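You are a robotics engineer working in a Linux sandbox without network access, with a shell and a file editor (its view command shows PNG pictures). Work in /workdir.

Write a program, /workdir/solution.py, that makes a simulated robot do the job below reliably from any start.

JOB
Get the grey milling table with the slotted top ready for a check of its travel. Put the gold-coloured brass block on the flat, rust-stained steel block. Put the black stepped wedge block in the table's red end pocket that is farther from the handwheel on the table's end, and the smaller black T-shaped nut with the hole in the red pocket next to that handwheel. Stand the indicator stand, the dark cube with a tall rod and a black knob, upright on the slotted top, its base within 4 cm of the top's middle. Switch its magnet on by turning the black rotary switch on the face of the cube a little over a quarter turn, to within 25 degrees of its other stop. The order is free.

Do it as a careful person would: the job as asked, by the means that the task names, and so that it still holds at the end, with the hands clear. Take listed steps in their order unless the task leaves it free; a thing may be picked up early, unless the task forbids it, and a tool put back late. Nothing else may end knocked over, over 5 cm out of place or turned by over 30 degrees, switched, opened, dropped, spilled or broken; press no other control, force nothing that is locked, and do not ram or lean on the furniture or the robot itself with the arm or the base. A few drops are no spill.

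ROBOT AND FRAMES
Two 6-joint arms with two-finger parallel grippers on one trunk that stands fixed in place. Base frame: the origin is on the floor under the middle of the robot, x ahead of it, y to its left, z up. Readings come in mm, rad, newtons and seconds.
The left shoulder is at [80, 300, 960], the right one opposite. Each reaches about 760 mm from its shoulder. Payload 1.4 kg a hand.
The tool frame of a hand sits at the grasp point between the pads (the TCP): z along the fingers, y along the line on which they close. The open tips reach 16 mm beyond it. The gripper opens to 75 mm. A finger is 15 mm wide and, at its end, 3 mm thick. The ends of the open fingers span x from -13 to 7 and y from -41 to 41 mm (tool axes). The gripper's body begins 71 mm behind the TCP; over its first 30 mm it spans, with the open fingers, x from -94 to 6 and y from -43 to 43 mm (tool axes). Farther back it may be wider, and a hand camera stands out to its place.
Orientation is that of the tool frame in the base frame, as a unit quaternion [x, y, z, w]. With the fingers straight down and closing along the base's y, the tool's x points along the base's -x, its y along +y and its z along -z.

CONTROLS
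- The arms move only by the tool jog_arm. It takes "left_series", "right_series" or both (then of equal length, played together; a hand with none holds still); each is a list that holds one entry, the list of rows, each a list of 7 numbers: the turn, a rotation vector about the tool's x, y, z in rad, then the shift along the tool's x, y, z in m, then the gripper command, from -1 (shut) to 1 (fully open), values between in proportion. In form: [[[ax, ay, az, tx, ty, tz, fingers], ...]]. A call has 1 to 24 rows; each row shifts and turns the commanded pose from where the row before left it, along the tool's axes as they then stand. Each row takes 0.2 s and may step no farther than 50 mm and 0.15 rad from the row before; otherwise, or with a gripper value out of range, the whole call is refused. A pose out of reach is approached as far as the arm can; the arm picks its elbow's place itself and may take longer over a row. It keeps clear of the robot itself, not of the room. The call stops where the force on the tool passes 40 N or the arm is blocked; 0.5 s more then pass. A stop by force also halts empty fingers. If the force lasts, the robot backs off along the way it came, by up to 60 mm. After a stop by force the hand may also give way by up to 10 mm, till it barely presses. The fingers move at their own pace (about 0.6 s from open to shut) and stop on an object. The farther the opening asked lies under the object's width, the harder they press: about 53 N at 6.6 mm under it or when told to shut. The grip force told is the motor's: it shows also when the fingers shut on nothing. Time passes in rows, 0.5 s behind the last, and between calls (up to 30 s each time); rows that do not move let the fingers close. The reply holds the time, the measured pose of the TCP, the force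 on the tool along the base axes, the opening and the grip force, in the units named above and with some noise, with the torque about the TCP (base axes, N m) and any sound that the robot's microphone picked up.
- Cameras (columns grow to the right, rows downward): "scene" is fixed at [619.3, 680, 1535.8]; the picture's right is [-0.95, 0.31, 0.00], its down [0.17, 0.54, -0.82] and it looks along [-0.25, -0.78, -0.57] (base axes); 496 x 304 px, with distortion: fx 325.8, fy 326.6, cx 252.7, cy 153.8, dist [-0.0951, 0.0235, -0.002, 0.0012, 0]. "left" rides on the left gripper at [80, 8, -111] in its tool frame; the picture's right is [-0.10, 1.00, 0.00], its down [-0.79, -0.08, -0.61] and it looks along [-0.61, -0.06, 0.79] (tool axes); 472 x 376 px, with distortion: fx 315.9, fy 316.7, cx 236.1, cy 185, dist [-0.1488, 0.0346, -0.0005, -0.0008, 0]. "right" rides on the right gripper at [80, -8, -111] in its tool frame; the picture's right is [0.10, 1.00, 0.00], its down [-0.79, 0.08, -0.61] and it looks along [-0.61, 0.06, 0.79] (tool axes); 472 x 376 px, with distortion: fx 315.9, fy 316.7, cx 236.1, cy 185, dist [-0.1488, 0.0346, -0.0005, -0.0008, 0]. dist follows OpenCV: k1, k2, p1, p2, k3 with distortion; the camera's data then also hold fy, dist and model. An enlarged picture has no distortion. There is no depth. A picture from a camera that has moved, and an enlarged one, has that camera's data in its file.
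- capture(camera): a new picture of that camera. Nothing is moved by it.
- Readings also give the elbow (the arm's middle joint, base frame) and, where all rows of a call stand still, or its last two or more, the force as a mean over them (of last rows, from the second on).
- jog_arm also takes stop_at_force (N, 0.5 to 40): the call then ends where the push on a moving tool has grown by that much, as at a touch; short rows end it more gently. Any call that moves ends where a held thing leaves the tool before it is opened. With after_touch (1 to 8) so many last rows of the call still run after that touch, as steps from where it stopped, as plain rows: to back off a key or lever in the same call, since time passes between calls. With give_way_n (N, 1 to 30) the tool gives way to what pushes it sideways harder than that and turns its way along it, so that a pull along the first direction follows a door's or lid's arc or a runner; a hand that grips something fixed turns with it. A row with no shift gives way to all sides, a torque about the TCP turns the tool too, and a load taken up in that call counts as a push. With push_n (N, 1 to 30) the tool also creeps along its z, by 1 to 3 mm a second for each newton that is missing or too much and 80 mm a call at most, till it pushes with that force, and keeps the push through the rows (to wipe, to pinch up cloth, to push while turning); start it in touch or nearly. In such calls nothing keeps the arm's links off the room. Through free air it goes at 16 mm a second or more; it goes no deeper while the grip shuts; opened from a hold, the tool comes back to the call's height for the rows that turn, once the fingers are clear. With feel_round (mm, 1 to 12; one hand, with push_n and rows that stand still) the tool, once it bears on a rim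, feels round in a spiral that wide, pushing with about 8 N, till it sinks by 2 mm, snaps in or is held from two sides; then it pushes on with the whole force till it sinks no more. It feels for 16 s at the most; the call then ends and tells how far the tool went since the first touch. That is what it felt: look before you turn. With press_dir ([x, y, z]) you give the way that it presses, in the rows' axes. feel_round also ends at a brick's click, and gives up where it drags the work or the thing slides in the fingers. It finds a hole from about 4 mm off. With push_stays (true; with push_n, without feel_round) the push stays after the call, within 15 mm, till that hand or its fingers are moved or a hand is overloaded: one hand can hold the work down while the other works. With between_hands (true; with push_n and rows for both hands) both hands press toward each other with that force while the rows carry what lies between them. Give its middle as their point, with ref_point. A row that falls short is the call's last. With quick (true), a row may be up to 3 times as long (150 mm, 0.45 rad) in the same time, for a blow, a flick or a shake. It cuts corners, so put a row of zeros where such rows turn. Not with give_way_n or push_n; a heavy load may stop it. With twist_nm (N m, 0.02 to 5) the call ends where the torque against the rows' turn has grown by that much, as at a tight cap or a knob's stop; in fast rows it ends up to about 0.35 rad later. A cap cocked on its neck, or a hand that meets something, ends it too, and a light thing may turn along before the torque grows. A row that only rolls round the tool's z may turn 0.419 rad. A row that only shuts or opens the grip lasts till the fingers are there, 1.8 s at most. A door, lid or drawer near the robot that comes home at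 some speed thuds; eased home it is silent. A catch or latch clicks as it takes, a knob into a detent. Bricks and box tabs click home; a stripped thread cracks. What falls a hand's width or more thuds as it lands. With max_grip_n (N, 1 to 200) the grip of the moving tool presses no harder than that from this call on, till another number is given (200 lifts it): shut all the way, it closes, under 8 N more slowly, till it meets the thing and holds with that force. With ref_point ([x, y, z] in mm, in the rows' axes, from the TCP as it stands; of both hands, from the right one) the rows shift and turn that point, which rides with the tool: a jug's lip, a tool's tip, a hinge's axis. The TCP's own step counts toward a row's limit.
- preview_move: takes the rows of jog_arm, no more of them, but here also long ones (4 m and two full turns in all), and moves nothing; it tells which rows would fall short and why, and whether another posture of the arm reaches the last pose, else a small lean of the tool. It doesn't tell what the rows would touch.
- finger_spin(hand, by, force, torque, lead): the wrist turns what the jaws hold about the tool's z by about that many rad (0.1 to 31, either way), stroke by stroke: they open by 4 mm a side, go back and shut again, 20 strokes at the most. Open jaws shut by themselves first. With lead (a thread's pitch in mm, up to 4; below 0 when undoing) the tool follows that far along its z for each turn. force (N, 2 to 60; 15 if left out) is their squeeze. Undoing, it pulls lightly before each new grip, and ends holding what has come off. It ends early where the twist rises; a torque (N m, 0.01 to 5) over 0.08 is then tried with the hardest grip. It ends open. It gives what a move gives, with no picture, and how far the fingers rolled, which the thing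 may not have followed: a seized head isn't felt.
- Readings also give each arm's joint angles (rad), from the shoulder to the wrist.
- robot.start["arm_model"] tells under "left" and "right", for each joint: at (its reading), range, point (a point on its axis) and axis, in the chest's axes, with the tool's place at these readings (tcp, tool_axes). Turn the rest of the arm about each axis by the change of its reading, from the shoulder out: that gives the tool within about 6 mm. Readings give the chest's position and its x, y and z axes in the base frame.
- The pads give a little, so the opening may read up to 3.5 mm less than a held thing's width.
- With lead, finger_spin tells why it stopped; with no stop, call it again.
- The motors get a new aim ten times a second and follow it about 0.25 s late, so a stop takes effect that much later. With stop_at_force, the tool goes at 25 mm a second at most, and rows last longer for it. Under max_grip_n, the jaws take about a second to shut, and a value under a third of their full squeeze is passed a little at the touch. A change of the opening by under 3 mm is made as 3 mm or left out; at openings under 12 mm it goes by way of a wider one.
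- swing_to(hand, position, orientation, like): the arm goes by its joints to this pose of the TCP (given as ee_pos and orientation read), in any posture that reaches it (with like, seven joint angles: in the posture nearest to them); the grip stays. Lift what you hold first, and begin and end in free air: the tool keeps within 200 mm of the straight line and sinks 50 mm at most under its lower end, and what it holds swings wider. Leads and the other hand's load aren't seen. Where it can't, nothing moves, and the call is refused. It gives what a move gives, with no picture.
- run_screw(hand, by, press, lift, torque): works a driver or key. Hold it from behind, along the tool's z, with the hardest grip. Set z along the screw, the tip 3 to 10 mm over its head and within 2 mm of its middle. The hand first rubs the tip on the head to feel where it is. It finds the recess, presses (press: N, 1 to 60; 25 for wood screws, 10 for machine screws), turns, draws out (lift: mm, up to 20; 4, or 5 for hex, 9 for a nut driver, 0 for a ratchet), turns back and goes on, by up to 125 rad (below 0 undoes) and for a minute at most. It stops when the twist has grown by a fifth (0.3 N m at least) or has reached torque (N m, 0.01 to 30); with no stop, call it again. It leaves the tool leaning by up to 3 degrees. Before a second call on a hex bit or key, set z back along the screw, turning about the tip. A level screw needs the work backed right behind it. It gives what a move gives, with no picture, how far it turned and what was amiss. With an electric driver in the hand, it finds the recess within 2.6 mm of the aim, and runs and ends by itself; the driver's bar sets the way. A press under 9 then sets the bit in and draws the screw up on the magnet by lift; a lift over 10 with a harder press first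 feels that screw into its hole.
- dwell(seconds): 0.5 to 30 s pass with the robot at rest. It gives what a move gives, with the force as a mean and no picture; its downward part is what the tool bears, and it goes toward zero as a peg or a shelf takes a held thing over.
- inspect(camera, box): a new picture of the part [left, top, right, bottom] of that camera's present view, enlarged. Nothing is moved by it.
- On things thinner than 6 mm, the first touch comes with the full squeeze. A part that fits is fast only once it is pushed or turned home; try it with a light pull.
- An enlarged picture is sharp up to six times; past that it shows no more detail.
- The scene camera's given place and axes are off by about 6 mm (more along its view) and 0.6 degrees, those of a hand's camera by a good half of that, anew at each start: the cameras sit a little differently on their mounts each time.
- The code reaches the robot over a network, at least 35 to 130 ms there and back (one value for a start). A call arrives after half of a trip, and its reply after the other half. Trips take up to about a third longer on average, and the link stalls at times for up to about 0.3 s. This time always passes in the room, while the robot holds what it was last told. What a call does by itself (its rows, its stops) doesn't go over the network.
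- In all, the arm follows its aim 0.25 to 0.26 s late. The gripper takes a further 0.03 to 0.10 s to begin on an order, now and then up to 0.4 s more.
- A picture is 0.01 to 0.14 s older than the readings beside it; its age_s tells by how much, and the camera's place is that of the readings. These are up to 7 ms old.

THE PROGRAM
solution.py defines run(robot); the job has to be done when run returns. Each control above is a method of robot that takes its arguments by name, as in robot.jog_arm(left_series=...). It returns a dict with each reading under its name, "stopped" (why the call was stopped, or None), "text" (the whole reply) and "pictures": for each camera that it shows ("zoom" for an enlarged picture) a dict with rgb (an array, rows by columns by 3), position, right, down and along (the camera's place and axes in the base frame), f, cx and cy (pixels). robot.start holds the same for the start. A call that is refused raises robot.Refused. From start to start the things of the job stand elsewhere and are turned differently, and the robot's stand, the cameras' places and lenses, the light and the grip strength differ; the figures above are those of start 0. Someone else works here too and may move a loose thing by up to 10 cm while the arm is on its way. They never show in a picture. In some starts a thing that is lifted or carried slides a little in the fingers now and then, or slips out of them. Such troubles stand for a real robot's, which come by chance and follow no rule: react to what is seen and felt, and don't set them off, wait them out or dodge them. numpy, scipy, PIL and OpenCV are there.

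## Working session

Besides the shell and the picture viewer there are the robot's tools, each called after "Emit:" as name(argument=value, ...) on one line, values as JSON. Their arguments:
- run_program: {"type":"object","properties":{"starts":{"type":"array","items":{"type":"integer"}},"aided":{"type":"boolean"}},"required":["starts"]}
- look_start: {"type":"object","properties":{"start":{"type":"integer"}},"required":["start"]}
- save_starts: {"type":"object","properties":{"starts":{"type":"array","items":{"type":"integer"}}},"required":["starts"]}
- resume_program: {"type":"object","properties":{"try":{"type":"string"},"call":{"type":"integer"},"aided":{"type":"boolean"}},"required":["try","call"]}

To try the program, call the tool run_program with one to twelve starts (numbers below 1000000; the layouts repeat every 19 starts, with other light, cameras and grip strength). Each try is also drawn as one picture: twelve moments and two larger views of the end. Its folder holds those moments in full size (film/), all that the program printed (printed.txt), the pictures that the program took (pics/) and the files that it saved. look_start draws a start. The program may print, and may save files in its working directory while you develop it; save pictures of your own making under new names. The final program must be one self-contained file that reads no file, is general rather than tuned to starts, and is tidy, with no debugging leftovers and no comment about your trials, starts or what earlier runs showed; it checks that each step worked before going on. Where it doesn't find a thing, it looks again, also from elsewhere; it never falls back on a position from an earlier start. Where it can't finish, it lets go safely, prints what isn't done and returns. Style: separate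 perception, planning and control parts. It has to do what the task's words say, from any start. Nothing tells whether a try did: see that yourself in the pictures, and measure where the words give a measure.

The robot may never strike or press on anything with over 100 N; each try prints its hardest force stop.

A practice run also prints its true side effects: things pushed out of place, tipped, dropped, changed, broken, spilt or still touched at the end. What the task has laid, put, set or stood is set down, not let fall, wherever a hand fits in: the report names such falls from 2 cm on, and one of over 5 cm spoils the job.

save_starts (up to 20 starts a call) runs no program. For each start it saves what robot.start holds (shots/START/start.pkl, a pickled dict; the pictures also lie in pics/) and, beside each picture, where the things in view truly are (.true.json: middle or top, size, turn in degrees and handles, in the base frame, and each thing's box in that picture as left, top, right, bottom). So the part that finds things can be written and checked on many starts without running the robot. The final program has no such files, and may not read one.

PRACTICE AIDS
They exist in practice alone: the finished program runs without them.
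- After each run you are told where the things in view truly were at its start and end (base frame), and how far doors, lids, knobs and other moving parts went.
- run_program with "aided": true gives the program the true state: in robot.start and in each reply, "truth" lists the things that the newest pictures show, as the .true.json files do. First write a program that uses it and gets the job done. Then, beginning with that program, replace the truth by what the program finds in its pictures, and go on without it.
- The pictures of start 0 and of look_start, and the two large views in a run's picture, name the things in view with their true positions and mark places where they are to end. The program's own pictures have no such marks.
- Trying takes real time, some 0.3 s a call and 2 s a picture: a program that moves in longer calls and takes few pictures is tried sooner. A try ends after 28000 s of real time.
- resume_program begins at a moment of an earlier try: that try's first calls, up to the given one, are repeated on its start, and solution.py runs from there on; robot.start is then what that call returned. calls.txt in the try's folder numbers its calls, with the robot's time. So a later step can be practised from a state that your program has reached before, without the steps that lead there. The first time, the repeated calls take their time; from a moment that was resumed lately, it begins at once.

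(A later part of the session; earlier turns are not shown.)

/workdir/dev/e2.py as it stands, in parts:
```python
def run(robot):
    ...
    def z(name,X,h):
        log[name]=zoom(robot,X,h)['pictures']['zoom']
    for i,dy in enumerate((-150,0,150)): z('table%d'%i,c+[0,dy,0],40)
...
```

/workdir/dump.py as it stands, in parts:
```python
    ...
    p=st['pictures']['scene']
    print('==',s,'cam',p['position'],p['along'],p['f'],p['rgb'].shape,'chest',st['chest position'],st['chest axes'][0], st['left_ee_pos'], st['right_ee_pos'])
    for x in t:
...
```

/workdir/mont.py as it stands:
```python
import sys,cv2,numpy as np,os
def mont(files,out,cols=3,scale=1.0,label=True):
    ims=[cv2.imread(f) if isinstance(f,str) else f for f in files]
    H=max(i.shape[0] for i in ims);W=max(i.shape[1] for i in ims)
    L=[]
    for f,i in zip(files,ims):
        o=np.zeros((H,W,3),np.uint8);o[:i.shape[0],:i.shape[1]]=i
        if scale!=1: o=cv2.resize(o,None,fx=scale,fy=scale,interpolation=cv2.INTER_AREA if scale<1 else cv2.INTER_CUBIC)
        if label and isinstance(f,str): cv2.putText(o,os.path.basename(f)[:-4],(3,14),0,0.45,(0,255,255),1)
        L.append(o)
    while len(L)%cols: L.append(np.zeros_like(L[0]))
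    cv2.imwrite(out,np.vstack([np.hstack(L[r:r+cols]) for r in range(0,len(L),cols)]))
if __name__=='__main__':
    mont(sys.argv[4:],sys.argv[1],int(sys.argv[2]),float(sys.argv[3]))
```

Emit:
run_program(starts=[9,15,16,12,14], aided=true)

```text
start 9: the program ran to its end; ended at 2 s after 15 calls; force stops 0; side effects: none; picture: runs/005_start9/film.png
truly, at the start (base frame, mm): brass block middle [602.0, -39.0, 990.0], turned 65.0 degrees; steel block middle [454.0, 108.0, 890.0], turned -83.0 degrees; step block middle [603.0, -241.0, 992.0], turned -108.0 degrees; left red pocket top [578.0, 19.0, 961.0], turned -90.0 degrees; T-slot nut middle [600.0, -318.0, 984.0], turned 17.0 degrees; right red pocket top [578.0, -369.0, 961.0], turned -90.0 degrees; magnetic indicator stand middle [614.0, 164.0, 992.0], turned 39.0 degrees; slotted table top top [578.0, -178.0, 977.0], turned -90.0 degrees; magnet switch middle [637.0, 136.0, 906.0], turned to 0.0 degrees (shut 0.0, open 100.0); front handwheel middle [411.0, -164.0, 911.0], turned to -1.6 degrees (shut 0.0, open 360.0); front handwheel grip middle [367.0, -134.0, 898.0], turned to -0.4 degrees (shut 0.0, open 360.0); stand arm middle [603.0, 172.0, 985.0], turned to -0.0 degrees (shut 0.0, open 360.0); stand clamp middle [614.0, 164.0, 1012.0], slid to -0.0 (shut -10.0, open 75.0); cross slide table middle [556.0, -170.0, 905.0], turned -90.0 degrees; clamp knob middle [635.0, 184.0, 1012.0], turned to 180.0 degrees (shut 0.0, open 180.0); slotted table middle [578.0, -187.0, 960.0], slid to -0.0 (shut -95.0, open 115.0)
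truly, at the end (base frame, mm): brass block middle [602.0, -39.0, 990.0], turned 65.0 degrees; steel block middle [454.0, 108.0, 890.0], turned -83.0 degrees; step block middle [603.0, -241.0, 992.0], turned -108.0 degrees; left red pocket top [578.0, 19.0, 961.0], turned -90.0 degrees; T-slot nut middle [600.0, -318.0, 984.0], turned 17.0 degrees; right red pocket top [578.0, -369.0, 961.0], turned -90.0 degrees; magnetic indicator stand middle [614.0, 164.0, 992.0], turned 39.0 degrees; slotted table top top [578.0, -178.0, 977.0], turned -90.0 degrees; magnet switch middle [637.0, 136.0, 906.0], turned to 0.0 degrees (shut 0.0, open 100.0); front handwheel middle [411.0, -164.0, 911.0], turned to -1.6 degrees (shut 0.0, open 360.0); front handwheel grip middle [367.0, -134.0, 898.0], turned to -0.4 degrees (shut 0.0, open 360.0); stand arm middle [603.0, 172.0, 985.0], turned to -0.0 degrees (shut 0.0, open 360.0); stand clamp middle [614.0, 164.0, 1012.0], slid to -0.0 (shut -10.0, open 75.0); cross slide table middle [556.0, -170.0, 905.0], turned -90.0 degrees; clamp knob middle [635.0, 184.0, 1012.0], turned to 180.0 degrees (shut 0.0, open 180.0); slotted table middle [578.0, -187.0, 960.0], slid to -0.0 (shut -95.0, open 115.0)
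truly, parts that move: magnet switch turns from 0 (shut) to 100 (open) degrees: 0 at the start, 0 to 0 on the way, 0 at the end; front handwheel turns from 0 (shut) to 360 (open) degrees: -1.6 at the start, -1.6 to -1.6 on the way, -1.6 at the end; front handwheel grip turns from 0 (shut) to 360 (open) degrees: -0.4 at the start, -0.4 to -0.4 on the way, -0.4 at the end; stand arm turns from 0 (shut) to 360 (open) degrees: -0 at the start, -0 to -0 on the way, -0 at the end; stand clamp slides from -10 (shut) to 75 (open) mm: -0 at the start, -0 to -0 on the way, -0 at the end; clamp knob turns from 0 (shut) to 180 (open) degrees: 180 at the start, 180 to 180 on the way, 180 at the end; slotted table slides from -95 (shut) to 115 (open) mm: -0 at the start, -0 to -0 on the way, -0 at the end; left wing screw turns from 0 (shut) to 180 (open) degrees: 0 at the start, 0 to 0 on the way, 0 at the end

start 15: the program ran to its end; ended at 1 s after 15 calls; force stops 0; side effects: none; picture: runs/005_start15/film.png
truly, at the start (base frame, mm): brass block middle [503.0, 52.0, 990.0], turned 96.0 degrees; steel block middle [485.0, 272.0, 890.0], turned 166.0 degrees; step block middle [555.0, -69.0, 992.0], turned 62.0 degrees; left red pocket top [529.0, 120.0, 961.0], turned -90.0 degrees; T-slot nut middle [547.0, -231.0, 984.0], turned 161.0 degrees; right red pocket top [529.0, -268.0, 961.0], turned -90.0 degrees; magnetic indicator stand middle [591.0, 382.0, 992.0], turned -43.0 degrees; slotted table top top [529.0, -78.0, 977.0], turned -90.0 degrees; magnet switch middle [567.0, 355.0, 906.0], turned to 0.0 degrees (shut 0.0, open 100.0); right wing screw middle [428.0, -116.0, 946.0], turned to 0.0 degrees (shut 0.0, open 180.0); end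 handwheel middle [529.0, -353.0, 954.0], turned to 0.4 degrees (shut 0.0, open 360.0); front handwheel middle [361.0, -64.0, 911.0], turned to -1.8 degrees (shut 0.0, open 360.0); end handwheel grip middle [546.0, -397.0, 927.0], turned to -0.0 degrees (shut 0.0, open 360.0); front handwheel grip middle [318.0, -34.0, 898.0], turned to -0.4 degrees (shut 0.0, open 360.0); cross slide table middle [507.0, -70.0, 905.0], turned -90.0 degrees; slotted table middle [529.0, -87.0, 960.0], slid to -0.0 (shut -95.0, open 115.0)
truly, at the end (base frame, mm): brass block middle [503.0, 52.0, 990.0], turned 96.0 degrees; steel block middle [485.0, 272.0, 890.0], turned 166.0 degrees; step block middle [555.0, -69.0, 992.0], turned 62.0 degrees; left red pocket top [529.0, 120.0, 961.0], turned -90.0 degrees; T-slot nut middle [547.0, -231.0, 984.0], turned 161.0 degrees; right red pocket top [529.0, -268.0, 961.0], turned -90.0 degrees; magnetic indicator stand middle [591.0, 382.0, 992.0], turned -43.0 degrees; slotted table top top [529.0, -78.0, 977.0], turned -90.0 degrees; magnet switch middle [567.0, 355.0, 906.0], turned to 0.0 degrees (shut 0.0, open 100.0); right wing screw middle [428.0, -116.0, 946.0], turned to 0.0 degrees (shut 0.0, open 180.0); end handwheel middle [529.0, -353.0, 954.0], turned to 0.4 degrees (shut 0.0, open 360.0); front handwheel middle [361.0, -64.0, 911.0], turned to -1.8 degrees (shut 0.0, open 360.0); end handwheel grip middle [546.0, -397.0, 927.0], turned to -0.0 degrees (shut 0.0, open 360.0); front handwheel grip middle [318.0, -34.0, 898.0], turned to -0.4 degrees (shut 0.0, open 360.0); left wing screw middle [428.0, -25.0, 946.0], turned to 0.0 degrees (shut 0.0, open 180.0); cross slide table middle [507.0, -70.0, 905.0], turned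 -90.0 degrees
truly, parts that move: magnet switch turns from 0 (shut) to 100 (open) degrees: 0 at the start, 0 to 0 on the way, 0 at the end; right wing screw turns from 0 (shut) to 180 (open) degrees: 0 at the start, 0 to 0 on the way, 0 at the end; end handwheel turns from 0 (shut) to 360 (open) degrees: 0.4 at the start, 0.4 to 0.4 on the way, 0.4 at the end; front handwheel turns from 0 (shut) to 360 (open) degrees: -1.8 at the start, -1.8 to -1.8 on the way, -1.8 at the end; end handwheel grip turns from 0 (shut) to 360 (open) degrees: -0 at the start, -0 to -0 on the way, -0 at the end; front handwheel grip turns from 0 (shut) to 360 (open) degrees: -0.4 at the start, -0.4 to -0.4 on the way, -0.4 at the end; slotted table slides from -95 (shut) to 115 (open) mm: -0 at the start, -0 to -0 on the way, -0 at the end; left wing screw turns from 0 (shut) to 180 (open) degrees: 0 at the start, 0 to 0 on the way, 0 at the end

start 16: the program ran to its end; ended at 1 s after 15 calls; force stops 0; side effects: none; picture: runs/005_start16/film.png
truly, at the start (base frame, mm): brass block middle [607.0, 33.0, 990.0], turned 103.0 degrees; steel block middle [490.0, 334.0, 890.0], turned 134.0 degrees; step block middle [550.0, -82.0, 992.0], turned -91.0 degrees; left red pocket top [578.0, 120.0, 961.0], turned -90.0 degrees; T-slot nut middle [510.0, -175.0, 984.0], turned 97.0 degrees; right red pocket top [578.0, -268.0, 961.0], turned -90.0 degrees; magnetic indicator stand middle [669.0, 314.0, 992.0], turned -44.0 degrees; slotted table top top [578.0, -78.0, 977.0], turned -90.0 degrees; magnet switch middle [644.0, 288.0, 906.0], turned to 0.0 degrees (shut 0.0, open 100.0); front handwheel middle [411.0, -64.0, 911.0], turned to -1.4 degrees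 (shut 0.0, open 360.0); front handwheel grip middle [368.0, -34.0, 898.0], turned to -0.3 degrees (shut 0.0, open 360.0); end handwheel middle [578.0, -353.0, 954.0], turned to 0.5 degrees (shut 0.0, open 360.0); stand arm middle [675.0, 326.0, 985.0], turned to -0.0 degrees (shut 0.0, open 360.0); stand clamp middle [669.0, 314.0, 1012.0], slid to -0.0 (shut -10.0, open 75.0); end handwheel grip middle [596.0, -397.0, 927.0], turned to -0.0 degrees (shut 0.0, open 360.0); clamp knob middle [691.0, 295.0, 1012.0], turned to 180.0 degrees (shut 0.0, open 180.0)
truly, at the end (base frame, mm): brass block middle [607.0, 33.0, 990.0], turned 103.0 degrees; steel block middle [490.0, 334.0, 890.0], turned 134.0 degrees; step block middle [550.0, -82.0, 992.0], turned -91.0 degrees; left red pocket top [578.0, 120.0, 961.0], turned -90.0 degrees; T-slot nut middle [510.0, -175.0, 984.0], turned 97.0 degrees; right red pocket top [578.0, -268.0, 961.0], turned -90.0 degrees; magnetic indicator stand middle [669.0, 314.0, 992.0], turned -44.0 degrees; slotted table top top [578.0, -78.0, 977.0], turned -90.0 degrees; magnet switch middle [644.0, 288.0, 906.0], turned to 0.0 degrees (shut 0.0, open 100.0); front handwheel middle [411.0, -64.0, 911.0], turned to -1.4 degrees (shut 0.0, open 360.0); front handwheel grip middle [368.0, -34.0, 898.0], turned to -0.3 degrees (shut 0.0, open 360.0); end handwheel middle [578.0, -353.0, 954.0], turned to 0.5 degrees (shut 0.0, open 360.0); stand arm middle [675.0, 326.0, 985.0], turned to -0.0 degrees (shut 0.0, open 360.0); stand clamp middle [669.0, 314.0, 1012.0], slid to -0.0 (shut -10.0, open 75.0); end handwheel grip middle [596.0, -397.0, 927.0], turned to -0.0 degrees (shut 0.0, open 360.0); clamp knob middle [691.0, 295.0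, 1012.0], turned to 180.0 degrees (shut 0.0, open 180.0)
truly, parts that move: magnet switch turns from 0 (shut) to 100 (open) degrees: 0 at the start, 0 to 0 on the way, 0 at the end; front handwheel turns from 0 (shut) to 360 (open) degrees: -1.4 at the start, -1.4 to -1.4 on the way, -1.4 at the end; front handwheel grip turns from 0 (shut) to 360 (open) degrees: -0.3 at the start, -0.3 to -0.3 on the way, -0.3 at the end; end handwheel turns from 0 (shut) to 360 (open) degrees: 0.5 at the start, 0.5 to 0.5 on the way, 0.5 at the end; stand arm turns from 0 (shut) to 360 (open) degrees: -0 at the start, -0 to -0 on the way, -0 at the end; stand clamp slides from -10 (shut) to 75 (open) mm: -0 at the start, -0 to -0 on the way, -0 at the end; end handwheel grip turns from 0 (shut) to 360 (open) degrees: -0 at the start, -0 to -0 on the way, -0 at the end; clamp knob turns from 0 (shut) to 180 (open) degrees: 180 at the start, 180 to 180 on the way, 180 at the end

start 12: the program ran to its end; ended at 2 s after 15 calls; force stops 0; side effects: none; picture: runs/005_start12/film.png
truly, at the start (base frame, mm): brass block middle [550.0, -130.0, 990.0], turned -90.0 degrees; steel block middle [480.0, 70.0, 890.0], turned -90.0 degrees; step block middle [550.0, -230.0, 992.0], turned -88.0 degrees; left red pocket top [579.0, -30.0, 961.0], turned -90.0 degrees; T-slot nut middle [550.0, -320.0, 984.0], turned -90.0 degrees; right red pocket top [578.0, -418.0, 961.0], turned -90.0 degrees; magnetic indicator stand middle [600.0, 130.0, 992.0], turned -90.0 degrees; slotted table top top [579.0, -228.0, 977.0], turned -90.0 degrees; magnet switch middle [564.0, 129.0, 906.0], turned to 0.0 degrees (shut 0.0, open 100.0); front handwheel grip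 middle [368.0, -184.0, 898.0], turned to -0.3 degrees (shut 0.0, open 360.0); front handwheel middle [411.0, -214.0, 911.0], turned to -1.4 degrees (shut 0.0, open 360.0); right wing screw middle [477.0, -266.0, 946.0], turned to 0.0 degrees (shut 0.0, open 180.0); cross slide table middle [557.0, -220.0, 905.0], turned -90.0 degrees; saddle middle [578.0, -220.0, 931.0], slid to -0.0 (shut -25.0, open 75.0); slotted table middle [579.0, -237.0, 960.0], slid to -0.0 (shut -95.0, open 115.0); stand arm middle [613.0, 134.0, 985.0], turned to -0.0 degrees (shut 0.0, open 360.0)
truly, at the end (base frame, mm): brass block middle [550.0, -130.0, 990.0], turned -90.0 degrees; steel block middle [480.0, 70.0, 890.0], turned -90.0 degrees; step block middle [550.0, -230.0, 992.0], turned -88.0 degrees; left red pocket top [579.0, -30.0, 961.0], turned -90.0 degrees; T-slot nut middle [550.0, -320.0, 984.0], turned -90.0 degrees; right red pocket top [578.0, -418.0, 961.0], turned -90.0 degrees; magnetic indicator stand middle [600.0, 130.0, 992.0], turned -90.0 degrees; slotted table top top [579.0, -228.0, 977.0], turned -90.0 degrees; magnet switch middle [564.0, 129.0, 906.0], turned to 0.0 degrees (shut 0.0, open 100.0); front handwheel grip middle [368.0, -184.0, 898.0], turned to -0.3 degrees (shut 0.0, open 360.0); front handwheel middle [411.0, -214.0, 911.0], turned to -1.4 degrees (shut 0.0, open 360.0); right wing screw middle [477.0, -266.0, 946.0], turned to 0.0 degrees (shut 0.0, open 180.0); cross slide table middle [557.0, -220.0, 905.0], turned -90.0 degrees; saddle middle [578.0, -220.0, 931.0], slid to -0.0 (shut -25.0, open 75.0); slotted table middle [579.0, -237.0, 960.0], slid to -0.0 (shut -95.0, open 115.0); stand arm middle [613.0, 134.0, 985.0],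 turned to -0.0 degrees (shut 0.0, open 360.0)
truly, parts that move: magnet switch turns from 0 (shut) to 100 (open) degrees: 0 at the start, 0 to 0 on the way, 0 at the end; front handwheel grip turns from 0 (shut) to 360 (open) degrees: -0.3 at the start, -0.3 to -0.3 on the way, -0.3 at the end; front handwheel turns from 0 (shut) to 360 (open) degrees: -1.4 at the start, -1.4 to -1.4 on the way, -1.4 at the end; right wing screw turns from 0 (shut) to 180 (open) degrees: 0 at the start, 0 to 0 on the way, 0 at the end; saddle slides from -25 (shut) to 75 (open) mm: -0 at the start, -0 to -0 on the way, -0 at the end; slotted table slides from -95 (shut) to 115 (open) mm: -0 at the start, -0 to -0 on the way, -0 at the end; stand arm turns from 0 (shut) to 360 (open) degrees: -0 at the start, -0 to -0 on the way, -0 at the end

start 14: the program ran to its end; ended at 2 s after 15 calls; force stops 0; side effects: none; picture: runs/005_start14/film.png
truly, at the start (base frame, mm): brass block middle [571.0, -67.0, 990.0], turned -91.0 degrees; steel block middle [458.0, 107.0, 890.0], turned -102.0 degrees; step block middle [549.0, -219.0, 992.0], turned 171.0 degrees; left red pocket top [579.0, -31.0, 961.0], turned -90.0 degrees; T-slot nut middle [507.0, -274.0, 984.0], turned -37.0 degrees; right red pocket top [578.0, -419.0, 961.0], turned -90.0 degrees; magnetic indicator stand middle [685.0, 131.0, 992.0], turned 108.0 degrees; slotted table top top [578.0, -228.0, 977.0], turned -90.0 degrees; magnet switch middle [719.0, 143.0, 906.0], turned to 0.0 degrees (shut 0.0, open 100.0); front handwheel grip middle [368.0, -184.0, 898.0], turned to -1.2 degrees (shut 0.0, open 360.0); front handwheel middle [411.0, -214.0, 911.0], turned to -2.5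 degrees (shut 0.0, open 360.0); cross slide table middle [557.0, -220.0, 905.0], turned -90.0 degrees; saddle middle [578.0, -220.0, 931.0], slid to -0.0 (shut -25.0, open 75.0); slotted table middle [578.0, -237.0, 960.0], slid to -0.0 (shut -95.0, open 115.0); clamp knob middle [674.0, 158.0, 1012.0], turned to 180.0 degrees (shut 0.0, open 180.0); stand arm middle [674.0, 123.0, 985.0], turned to -0.0 degrees (shut 0.0, open 360.0)
truly, at the end (base frame, mm): brass block middle [571.0, -67.0, 990.0], turned -91.0 degrees; steel block middle [458.0, 107.0, 890.0], turned -102.0 degrees; step block middle [549.0, -219.0, 992.0], turned 171.0 degrees; left red pocket top [579.0, -31.0, 961.0], turned -90.0 degrees; T-slot nut middle [507.0, -274.0, 984.0], turned -37.0 degrees; right red pocket top [578.0, -419.0, 961.0], turned -90.0 degrees; magnetic indicator stand middle [685.0, 131.0, 992.0], turned 108.0 degrees; slotted table top top [578.0, -228.0, 977.0], turned -90.0 degrees; magnet switch middle [719.0, 143.0, 906.0], turned to 0.0 degrees (shut 0.0, open 100.0); front handwheel grip middle [368.0, -184.0, 898.0], turned to -1.2 degrees (shut 0.0, open 360.0); front handwheel middle [411.0, -214.0, 911.0], turned to -2.5 degrees (shut 0.0, open 360.0); cross slide table middle [557.0, -220.0, 905.0], turned -90.0 degrees; saddle middle [578.0, -220.0, 931.0], slid to -0.0 (shut -25.0, open 75.0); slotted table middle [578.0, -237.0, 960.0], slid to -0.0 (shut -95.0, open 115.0); clamp knob middle [674.0, 158.0, 1012.0], turned to 180.0 degrees (shut 0.0, open 180.0); stand arm middle [674.0, 123.0, 985.0], turned to -0.0 degrees (shut 0.0, open 360.0)
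truly, parts that move: magnet switch turns from 0 (shut) to 100 (open) degrees: 0 at the start, 0 to 0 on the way, 0 at the end; front handwheel grip turns from 0 (shut) to 360 (open) degrees: -1.2 at the start, -1.2 to -1.2 on the way, -1.2 at the end; front handwheel turns from 0 (shut) to 360 (open) degrees: -2.5 at the start, -2.5 to -2.5 on the way, -2.5 at the end; saddle slides from -25 (shut) to 75 (open) mm: -0 at the start, -0 to -0 on the way, -0 at the end; slotted table slides from -95 (shut) to 115 (open) mm: -0 at the start, -0 to -0 on the way, -0 at the end; clamp knob turns from 0 (shut) to 180 (open) degrees: 180 at the start, 180 to 180 on the way, 180 at the end; stand arm turns from 0 (shut) to 360 (open) degrees: -0 at the start, -0 to -0 on the way, -0 at the end; right wing screw turns from 0 (shut) to 180 (open) degrees: 0 at the start, 0 to 0 on the way, 0 at the end
```

```bash
cd /workdir; python3 mont.py v/a.png 3 1 runs/005_start{15,16,12}/pics/01{1,2,3}_zoom.png  runs/005_start14/pics/01{1,2,3}_zoom.png; cat > dev/rect.py <<'E'
import pickle,cv2,numpy as np
def rect(p,c,z,ex,ey,res=3):
    xs=np.arange(ex[0],ex[1],1/res); ys=np.arange(ey[0],ey[1],1/res)
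    Y,X=np.meshgrid(ys,xs)
    d=np.stack([X+c[0],Y+c[1],np.full_like(X,z)],-1)-p['position']
    zz=d@p['along']; u=p['cx']+p['f']*(d@p['right'])/zz; v=p['cy']+p['f']*(d@p['down'])/zz
    return cv2.remap(p['rgb'],u.astype(np.float32),v.astype(np.float32),cv2.INTER_CUBIC)
out=[]
for n in (15,16):
    L=pickle.load(open(f'../runs/005_start{n}/log.pkl','rb'))
    c=[t for t in L['start']['truth'] if t['name']=='slotted table top'][0]['top']
    im=None
    for k in ('tableall','table0','table2','table1','pocketL','pocketR'):
        r=rect(L[k],c,977,(-110,110),(-250,250))
        m=cv2.erode((r.sum(-1)>0).astype(np.uint8),np.ones((7,7)))>0
        im=r if im is None else np.where(m[...,None],r,im)
    im=np.ascontiguousarray(im)
    for y in range(-240,250,20): cv2.line(im,(int((y+250)*3),0),(int((y+250)*3),8),(0,255,255)); cv2.putText(im,str(y),(int((y+250)*3)-12,20),0,0.35,(0,255,255))
    for x in range(-100,110,20): cv2.line(im,(0,int((x+110)*3)),(8,int((x+110)*3)),(0,255,255)); cv2.putText(im,str(x),(10,int((x+110)*3)+4),0,0.35,(0,255,255))
    out.append(im)
cv2.imwrite('../v/b.png',np.vstack(out)[...,::-1])
E
cd dev; python3 rect.py
```

```text
(no output)
```

View /workdir/v/a.png

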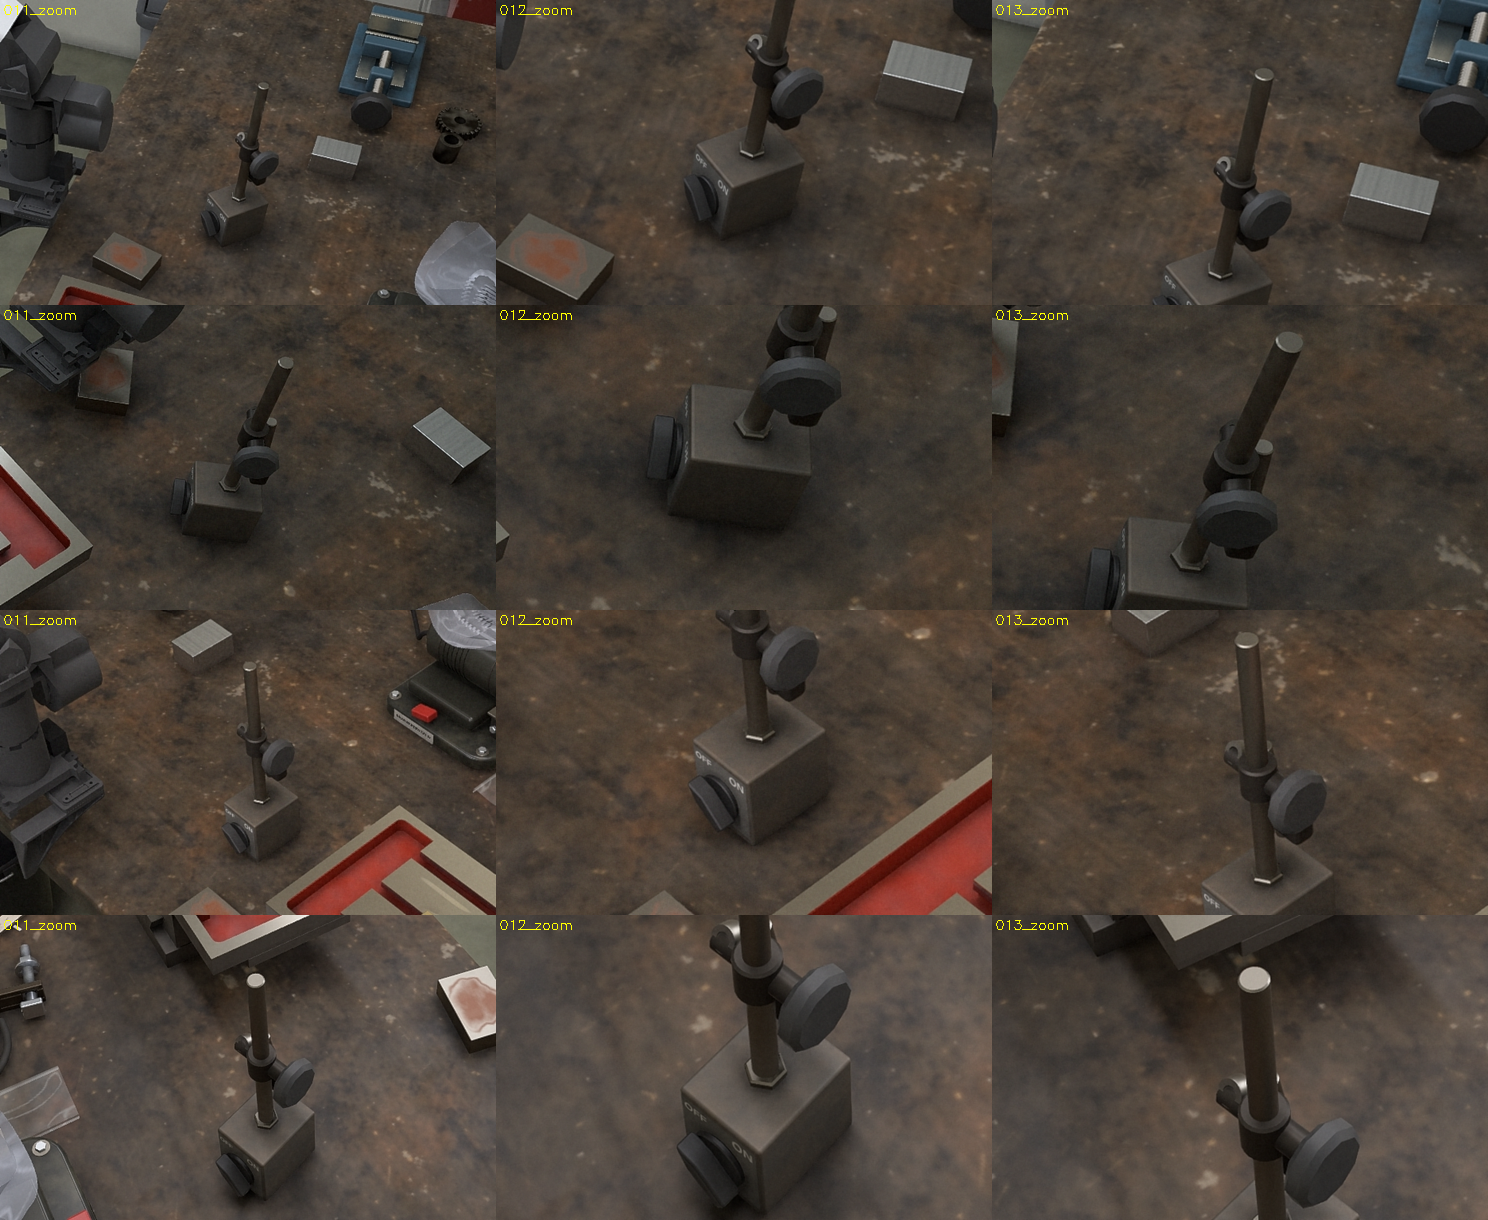

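View /workdir/v/b.png

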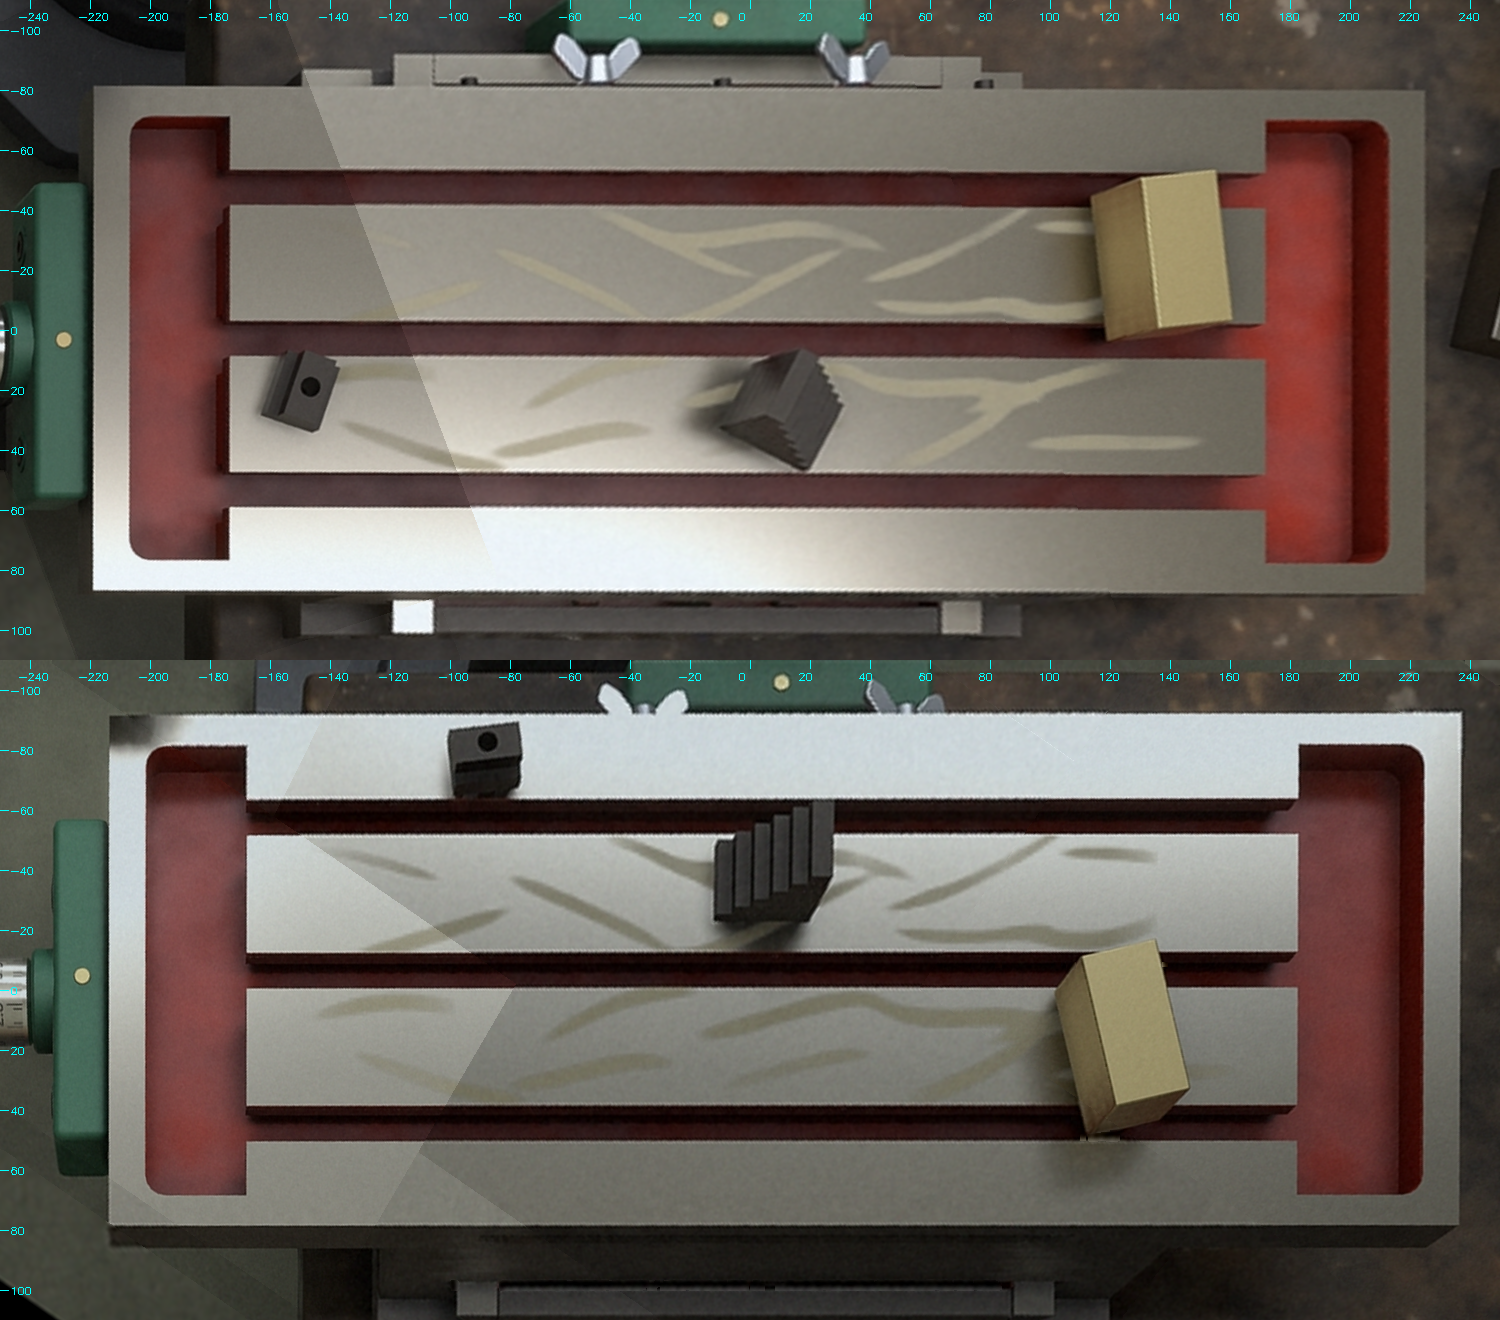

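```bash
cd /workdir/dev; cat > p0_geom.py <<'E'
import itertools
from dataclasses import dataclass, field

import cv2
import numpy as np
from scipy.spatial import ConvexHull
from scipy.spatial.transform import Rotation

# Lengths are in mm, angles in rad, poses are 4x4 matrices.

X, Y, Z = np.eye(3)
DEG = np.pi / 180


class Failure(Exception):
    """A step did not work."""


# ---------------------------------------------------------------- geometry

def turn(vector):
    return cv2.Rodrigues(np.asarray(vector, float))[0]


def turn_vector(matrix):
    return Rotation.from_matrix(matrix[:3, :3]).as_rotvec()


def pose(position=(0, 0, 0), rotation=None):
    result = np.eye(4)
    result[:3, 3] = position
    if rotation is not None:
        result[:3, :3] = rotation
    return result


def level_pose(x, y, z, yaw=0.0):
    return pose((x, y, z), turn(Z * yaw))


def inverse(frame):
    return pose(-frame[:3, :3].T @ frame[:3, 3], frame[:3, :3].T)


def place(frame, points):
    return np.asarray(points, float) @ frame[:3, :3].T + frame[:3, 3]


def nudged(frame, delta):
    """The frame shifted by delta[:3] and turned about its origin by delta[3:], in base axes."""
    return pose(frame[:3, 3] + delta[:3], turn(delta[3:]) @ frame[:3, :3])


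def shifted(frame, offset):
    return pose(frame[:3, 3] + offset, frame[:3, :3])


def difference(frame, reference):
    """The delta with which nudged(reference, delta) is the frame."""
    return np.r_[frame[:3, 3] - reference[:3, 3], turn_vector(frame[:3, :3] @ reference[:3, :3].T)]


def yaw_of(frame):
    return np.arctan2(frame[1, 0], frame[0, 0])


def wrap(angle, period=2 * np.pi):
    return (angle + period / 2) % period - period / 2


def unit(vector):
    return vector / np.maximum(np.linalg.norm(vector, axis=-1, keepdims=True), 1e-9)


def grid(*axes):
    return np.stack(np.meshgrid(*axes, indexing="ij"), -1).reshape(-1, len(axes))


def span(reach, step):
    count = int(np.ceil(reach / step - 1e-9))
    return np.arange(-count, count + 1) * step
E
cat > p1_shape.py <<'E'


# ---------------------------------------------------------------- shapes

class Shape:
    """A rigid thing: its edges, for finding it, and convex solids, for what it hides."""

    def __init__(self):
        self.edges = []
        self.solids = []
        self.corners = np.zeros((0, 3))
        self._samples = {}

    def add_solid(self, corners):
        planes = ConvexHull(corners).equations
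        self.solids.append(np.unique(planes.round(4), axis=0))
        self.corners = np.vstack([self.corners, corners])
        return self

    def add_edge(self, start, end, normal, other_normal, smooth=False):
        self.edges.append((np.array(start, float), np.array(end, float),
                           np.array(normal, float), np.array(other_normal, float), smooth))
        return self

    def add_prism(self, outline, low, high, frame=np.eye(4), smooth=False, solid=True, caps=(True, True)):
        """The counter-clockwise outline, drawn out along the frame's z from low to high."""
        outline = np.asarray(outline, float)
        ends = [place(frame, np.c_[outline, np.full(len(outline), z)]) for z in (low, high)]
        axis = frame[:3, 2]
        sides = unit(np.cross(np.roll(ends[0], -1, 0) - ends[0], axis))
        for i in range(len(outline)):
            j = (i + 1) % len(outline)
            self.add_edge(ends[0][i], ends[1][i], sides[i - 1], sides[i], smooth)
            for end, sign, wanted in zip(ends, (-1, 1), caps):
                if wanted:
                    self.add_edge(end[i], end[j], sides[i], sign * axis)
        return self.add_solid(np.vstack(ends)) if solid else self

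    def add_box(self, low, high, frame=np.eye(4), **options):
        outline = [(low[0], low[1]), (high[0], low[1]), (high[0], high[1]), (low[0], high[1])]
        return self.add_prism(outline, low[2], high[2], frame, **options)

    def add_cylinder(self, radius, low, high, frame=np.eye(4), sides=16, **options):
        angles = np.arange(sides) * 2 * np.pi / sides
        return self.add_prism(radius * np.c_[np.cos(angles), np.sin(angles)], low, high, frame,
                              smooth=True, **options)

    def samples(self, spacing):
        """Points along the edges, with direction, both face normals and a flag for round faces."""
        spacing = round(spacing, 1)
        if spacing not in self._samples:
            rows, rest = [], 0.5
            for start, end, normal, other, smooth in self.edges:
                length = np.linalg.norm(end - start)
                count, rest = divmod(length / spacing + rest, 1)
                for part in (np.arange(count) + 0.5) / max(count, 1):
                    rows.append(np.r_[start + part * (end - start), (end - start) / length, normal, other, smooth])
            table = np.array(rows)
            self._samples[spacing] = (*np.split(table[:, :12], 4, axis=1), table[:, 12] > 0)
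        return self._samples[spacing]

    def hides(self, eye, points, margin=-0.2):
        """Which points lie behind the solids (grown by margin), seen from the eye. Own frame."""
        hidden = np.zeros(len(points), bool)
        for planes in self.solids:
            height = planes[:, :3] @ eye + planes[:, 3] - margin
            rate = (points - eye) @ planes[:, :3].T
            crossing = -height / np.where(np.abs(rate) < 1e-9, 1e-9, rate)
            enters = np.where(rate < 0, crossing, 0).max(1)
            leaves = np.where(rate >= 0, crossing, 1).min(1)
            hidden |= np.maximum(enters, 0) < np.minimum(leaves, 1)
        return hidden


def box_corners(low, high):
    return grid(*zip(low, high)).astype(float)


def axis_frame(origin, direction, across):
    """A frame at the origin whose z is the direction and whose x is across."""
    return pose(origin, np.c_[across, np.cross(direction, across), direction])
E
cat > p2_models.py <<'E'


# The table's frame lies in the middle of its top; its end handwheel is toward -y.
TABLE_HALF = np.array([85.0, 225.0])
FAR_POCKET, NEAR_POCKET = (171.0, 213.0), (-213.0, -179.0)
POCKET_HALF, POCKET_DEPTH = 75.0, 16.0
SLOTS, SLOT_HALF = (-51.0, 0.0, 51.0), 6.0
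TABLE_HEIGHT = 97.0


def table_shapes():
    """The rims of the red slots and pockets, and the outer edges of the top."""
    rims = Shape()
    near, far = NEAR_POCKET[1], FAR_POCKET[0]
    for x in SLOTS:
        for side in (-1, 1):
            rims.add_edge((x + side * SLOT_HALF, near, 0), (x + side * SLOT_HALF, far, 0), Z, -side * X)
    lands = np.r_[-POCKET_HALF, grid(SLOTS, (-SLOT_HALF, SLOT_HALF)).sum(1), POCKET_HALF].reshape(-1, 2)
    for inner, outer, way in ((near, NEAR_POCKET[0], -1), (far, FAR_POCKET[1], 1)):
        for low, high in lands:
            rims.add_edge((low, inner, 0), (high, inner, 0), Z, way * Y)
        rims.add_edge((7 - POCKET_HALF, outer, 0), (POCKET_HALF - 7, outer, 0), Z, -way * Y)
        for side in (-1, 1):
            rims.add_edge((side * POCKET_HALF, inner, 0), (side * POCKET_HALF, outer - 7 * way, 0), Z, -side * X)
    border = Shape().add_box((*-TABLE_HALF, -35), (*TABLE_HALF, 0), caps=(False, True))
    border.edges = [edge for edge in border.edges if edge[0][2] == edge[1][2]]
    return rims, border


TABLE_RIMS, TABLE_BORDER = table_shapes()
E
cat > p3_view.py <<'E'


# ---------------------------------------------------------------- perception: pictures and edges

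class View:
    """One picture with its camera. The pose starts as told and is improved by fitting."""

    def __init__(self, picture):
        self.rgb = np.ascontiguousarray(picture["rgb"])
        axes = np.c_[picture["right"], picture["down"], picture["along"]]
        self.told = pose(picture["position"], Rotation.from_matrix(axes).as_matrix())
        self.pose = self.told.copy()
        self.focal = np.array([picture["f"], picture.get("fy", picture["f"])], float)
        self.centre = np.array([picture["cx"], picture["cy"]], float) - 0.5
        self.dist = np.array(picture.get("dist", np.zeros(5)), float)
        self.size = np.array(self.rgb.shape[1::-1])
        self.shade = np.log(cv2.GaussianBlur(self.rgb.astype(np.float32), (0, 0), 0.7) + 20)
        self.blockers = []

    def project(self, points, camera=None):
        """Pixels of base-frame points; points far outside the view land far outside the picture."""
        local = place(inverse(self.pose if camera is None else camera), points)
        depth = np.maximum(local[..., 2], 1e-3)
        x, y = local[..., 0] / depth, local[..., 1] / depth
        if self.dist.any():
            k1, k2, p1, p2, k3 = self.dist
            r2 = np.minimum(x * x + y * y, 1.6)
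            radial = 1 + r2 * (k1 + r2 * (k2 + r2 * k3))
            x, y = (x * radial + 2 * p1 * x * y + p2 * (r2 + 2 * x * x),
                    y * radial + 2 * p2 * x * y + p1 * (r2 + 2 * y * y))
        return np.stack([x, y], -1) * self.focal + self.centre

    def rays(self, pixels):
        """Base-frame directions through the pixels."""
        flat = (np.reshape(pixels, (-1, 1, 2)) - self.centre) / self.focal
        flat = cv2.undistortPoints(flat, np.eye(3), self.dist)[:, 0]
        return unit(np.c_[flat, np.ones(len(flat))]) @ self.pose[:3, :3].T

    def on_plane(self, pixels, height):
        rays = self.rays(pixels)
        return self.pose[:3, 3] + rays * (height - self.pose[2, 3]) / np.minimum(rays[:, 2:], -1e-3)

    def contains(self, pixels, border=3):
        return ((pixels >= border) & (pixels < self.size - border)).all(-1)

    def scale(self, point):
        """Pixels a millimetre at that point."""
        return self.focal[0] / np.linalg.norm(point - self.pose[:3, 3])

    def sees(self, points, blockers=(), margin=1.5):
        seen = self.contains(self.project(points))
        for shape, frame in [*self.blockers, *blockers]:
            back = inverse(frame)
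            seen[seen] = ~shape.hides(place(back, self.pose[:3, 3]), place(back, points[seen]), margin)
        return seen


def lookup(image, pixels):
    """The image's interpolated values at the pixels; zero outside."""
    flat = np.clip(pixels, -1e4, 1e4).reshape(-1, 2).astype(np.float32)
    padded = np.vstack([flat, np.zeros((1024 - len(flat) % 1024, 2), np.float32)]).reshape(-1, 1024, 2)
    values = cv2.remap(image, padded, None, cv2.INTER_LINEAR)
    return values.reshape(-1, *image.shape[2:])[:len(flat)].reshape(*pixels.shape[:-1], *image.shape[2:])


@dataclass
class Outline:
    """The edge points of a shape that a view shows."""
    points: np.ndarray     # in the shape's frame
    normals: np.ndarray    # in the picture; they point away from the first face that is seen
    outer: np.ndarray      # whether the point is on a silhouette


def outline_of(view, shape, frame, spacing, blockers=()):
    points, along, first, second, smooth = shape.samples(spacing)
    eye = place(inverse(frame), view.pose[:3, 3])
    sight = unit(eye - points)
    facing = [(normal * sight).sum(1) > 0.02 for normal in (first, second)]
    outer = facing[0] != facing[1]
    keep = np.where(smooth, outer, facing[0] | facing[1]) & (np.abs((along * sight).sum(1)) < 0.97)
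    keep[keep] = ~shape.hides(eye, points[keep])
    keep[keep] = view.sees(place(frame, points[keep]), blockers)
    front = np.where(facing[0][:, None], first, second)[keep]
    back = np.where(facing[0][:, None], second, first)[keep]
    points, along = points[keep], along[keep]
    pixels = view.project(place(frame, points))
    normals = unit(view.project(place(frame, points + along)) - pixels)[:, ::-1] * [1, -1]
    away = unit(back - front * (back * front).sum(1, keepdims=True))
    sign = np.sign(((view.project(place(frame, points + away)) - pixels) * normals).sum(1))
    return Outline(points, normals * sign[:, None], outer[keep])
E
cat > lib.py <<'E'
import glob,os,pickle,sys,json
D=os.path.dirname(os.path.abspath(__file__))
for f in sorted(glob.glob(D+'/p[0-9]*_*.py')): exec(compile(open(f).read(),f,'exec'))
sys.path.insert(0,D+'/..')
from mont import mont
np.set_printoptions(precision=2,suppress=True,linewidth=180)
def draw(view,items,scale=1,gain=1.0):
    im=cv2.resize(np.clip(view.rgb[...,::-1]*gain,0,255).astype(np.uint8),None,fx=scale,fy=scale,interpolation=cv2.INTER_CUBIC)
    for k,(shape,frame) in enumerate(items):
        o=outline_of(view,shape,frame,max(0.5,5/scale/view.scale(frame[:3,3])))
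        for p in view.project(place(frame,o.points)):
            x,y=((p+0.5)*scale-0.5).round().astype(int)
            if 0<=x<im.shape[1] and 0<=y<im.shape[0]: im[y,x]=[(0,255,0),(255,255,0),(0,255,255),(255,0,255)][k%4]
    return im
def truth(lst): return {t['name']:t for t in lst}
E
cat > t1.py <<'E'
from lib import *
from scipy.optimize import least_squares
def rim_signal(view): 
    s=view.shade; return np.ascontiguousarray(1.0*s[...,1]+0.5*(s[...,1]-s[...,0]))
def profiles(img,pix,nrm,W,along=2):
    k=np.arange(-W-1,W+2); t=nrm[:,::-1]*[1,-1]
    P=pix[:,None,None]+k[None,:,None,None]*nrm[:,None,None]+np.arange(-along,along+1)[None,None,:,None]*t[:,None,None]
    v=lookup(img,P).mean(2)
    return (v[:,2:]-v[:,:-2])/2
def fit_cam(views,table,prior,widths=(12,8,5,3,3),init=None):
    d=np.zeros(6) if init is None else init.copy()
    for W in widths:
        data=[]
        for v in views:
            v.pose=nudged(v.told,d)
            o=outline_of(v,TABLE_RIMS,table,3.0); P=place(table,o.points); pix=v.project(P)
            g=-profiles(rim_signal(v),pix,o.normals,W)
            k=np.arange(-W,W+1); j=np.clip((g*np.exp(-0.5*(k/W)**2)).argmax(1),1,2*W-1); r=np.arange(len(j))
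            a,b,c=g[r,j-1],g[r,j],g[r,j+1]; off=k[j]+np.clip(0.5*(a-c)/np.minimum(a-2*b+c,-1e-6),-1,1)
            ok=(b>0.06)&v.contains(pix+off[:,None]*o.normals)
            data.append((v,P[ok],o.normals[ok],(pix+off[:,None]*o.normals)[ok],o.points[ok]))
        def res(d):
            return np.concatenate([((v.project(P,nudged(v.told,d))-m)*n).sum(1) for v,P,n,m,_ in data]+[d/prior])
        s=least_squares(res,d,loss='cauchy',f_scale=max(0.5,W/6),x_scale=prior); d=s.x
    for v in views: v.pose=nudged(v.told,d)
    r=res(d)[:-6]
    return d,r,data,s.jac
def coarse(views,table,R=7,step=0.7):
    best=(-1e9,None)
    out=0;rots=grid(span(R,step),span(R,step),span(R,1.5))*DEG
    for v in views:
        sig=cv2.GaussianBlur(rim_signal(v),(0,0),2.0); G=np.dstack([cv2.Sobel(sig,-1,1,0),cv2.Sobel(sig,-1,0,1)])/8
        o=outline_of(v,TABLE_RIMS,table,8.0); P=place(table,o.points)
        sc=[]
        for w in rots:
            pix=v.project(P,v.told@pose(rotation=turn(w)))
            sc.append(np.clip(-(lookup(G,pix)*o.normals).sum(1),-0.1,0.15).sum())
        out=out+np.array(sc)
    return np.r_[0,0,0,v.told[:3,:3]@rots[out.argmax()]]
if __name__=='__main__':
    for n in (9,15,16,12,14):
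        L=pickle.load(open(f'../runs/005_start{n}/log.pkl','rb'))
        th=truth(L['start']['truth']); c=(np.array(th['left red pocket']['top'])+th['right red pocket']['top'])/2+[0,2,16]
        table=pose(c); views=[View(L[k]) for k in ('table0','table1','table2','pocketL','pocketR')]
        d=coarse(views,table,1.5,0.1)
        d,r,data,J=fit_cam(views,table,np.r_[20,20,20,.05,.05,.05],init=d)
        print(n,c,d[:3],d[3:]/DEG,len(r),np.median(np.abs(r)))
        pickle.dump(d,open(f'../runs/005_start{n}/cam.pkl','wb'))
        pts=np.vstack([x[4] for x in data]); sc=np.concatenate([np.full(len(x[1]),x[0].scale(c)) for x in data]); r=r/sc
        print(' x',[round(float(np.median(r[(abs(pts[:,0]-x)<.1)])),2) for x in (-75,-57,-45,-6,6,45,57,75)],' y',[round(float(np.median(r[(abs(pts[:,1]-x)<.1)])),2) for x in (-213,-179,171,213)])
    log=pickle.load(open('../runs/004_start0/log.pkl','rb')); table=pose((528.6,-122,977)); ims=[]
    for r,c,z in log:
        v=View(c['pictures']['right']); d=coarse([v],table)
        d,res,data,J=fit_cam([v],table,np.r_[10,10,10,.1,.1,.1],init=d)
        T=pose(r['right_ee_pos'],Rotation.from_quat(r['right_orientation']).as_matrix())
        true=v.pose@inverse(v.told)@T; e=difference(true,T)
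        print(np.array(r['right_joint angles']),'cam',d[:3],d[3:]/DEG,'tcp',e[:3],len(res),np.median(np.abs(res)).round(2))
        ims.append(draw(v,[(TABLE_RIMS,table),(TABLE_BORDER,table)]))
    mont(ims[:6],'../v/a.png',3)
E
time python3 t1.py
```

```text
9 [ 578. -173.  977.] [9.36 8.14 3.52] [-0.54  0.59 -0.35] 2230 0.7291818057917523
 x [0.01, -0.08, -1.05, -0.38, -0.75, -0.57, -0.37, -0.06]  y [-0.23, -0.58, -0.44, -0.13]
15 [529. -72. 977.] [ 5.54 -2.69 11.4 ] [-0.    0.41  0.18] 1929 0.36004083031542167
 x [-0.19, -0.13, -0.63, -0.26, -0.31, -0.48, -0.14, -0.1]  y [-0.14, -0.52, -0.57, -0.23]
16 [578. -72. 977.] [9.73 2.19 2.95] [-0.47  0.13  0.15] 1998 0.6035593497526615
 x [0.0, -0.1, -0.76, -0.41, -0.47, -0.59, -0.11, 0.02]  y [-0.14, -0.26, -0.5, -0.15]
12 [ 578.5 -222.   977. ] [ -1.2    4.18 -10.95] [-0.29 -0.31  0.83] 2117 0.5773387573036636
 x [0.04, -0.25, -0.62, -0.58, -0.33, -0.83, -0.11, -0.05]  y [-0.15, -0.46, -0.45, -0.38]
14 [ 578.5 -223.   977. ] [ 3.74  6.25 12.53] [-0.67 -0.05  0.29] 2698 0.48969014262806626
 x [-0.09, -0.21, -0.83, -0.37, -0.44, -0.61, -0.16, -0.1]  y [-0.49, -0.64, -0.49, -0.21]
[-0.   -0.16  0.    1.54  1.33  1.57 -0.  ] cam [-6.83  9.72  2.29] [ 1.26  0.64 -2.29] tcp [-7.35  6.43  1.09] 643 0.43
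[ 0.12  0.09  0.    1.36  1.18  1.55 -0.04] cam [-7.56  7.63  3.48] [ 1.07  1.18 -2.37] tcp [-7.7   3.69  1.46] 741 0.55
[ 0.17  0.4   0.    1.09  1.13  1.56 -0.  ] cam [-4.7   5.7   4.82] [ 1.23  1.73 -1.93] tcp [-5.52  2.89  1.78] 630 0.36
[0.37 0.43 0.   1.04 1.06 1.58 0.02] cam [-4.1  -4.63  2.94] [ 1.29  1.92 -1.22] tcp [-4.62 -6.07  0.1 ] 555 0.4
[0.11 0.41 0.   1.05 1.17 1.54 1.33] cam [3.86 6.51 3.8 ] [ 1.06  1.13 -1.64] tcp [0.28 5.71 0.92] 350 0.44
[0.21 0.64 0.   0.58 1.39 1.58 0.04] cam [-3.66  9.6   3.05] [ 0.73  1.38 -2.41] tcp [-3.93  5.24  0.47] 486 0.46
[ 0.33  0.33  0.    1.2   1.02  1.66 -1.26] cam [ -2.55 -10.59  -3.5 ] [ 1.42  1.7  -1.59] tcp [-2.62 -9.89 -2.83] 582 0.47
[ 0.    0.45  0.    1.06  1.1   1.58 -0.01] cam [-2.61  6.75  4.38] [ 1.45  1.59 -1.62] tcp [-4.    4.67  1.1 ] 362 0.32
[ 0.    0.45  0.    1.06  1.1   1.57 -0.01] cam [-2.59  6.92  4.36] [ 1.46  1.61 -1.68] tcp [-4.01  4.73  1.02] 363 0.31
[ 0.    0.45  0.    1.06  1.1   1.57 -0.01] cam [-2.52  6.33  4.35] [ 1.49  1.65 -1.75] tcp [-3.96  4.02  0.93] 363 0.32
real	0m37.740s
user	0m38.619s
sys	0m0.995s
```

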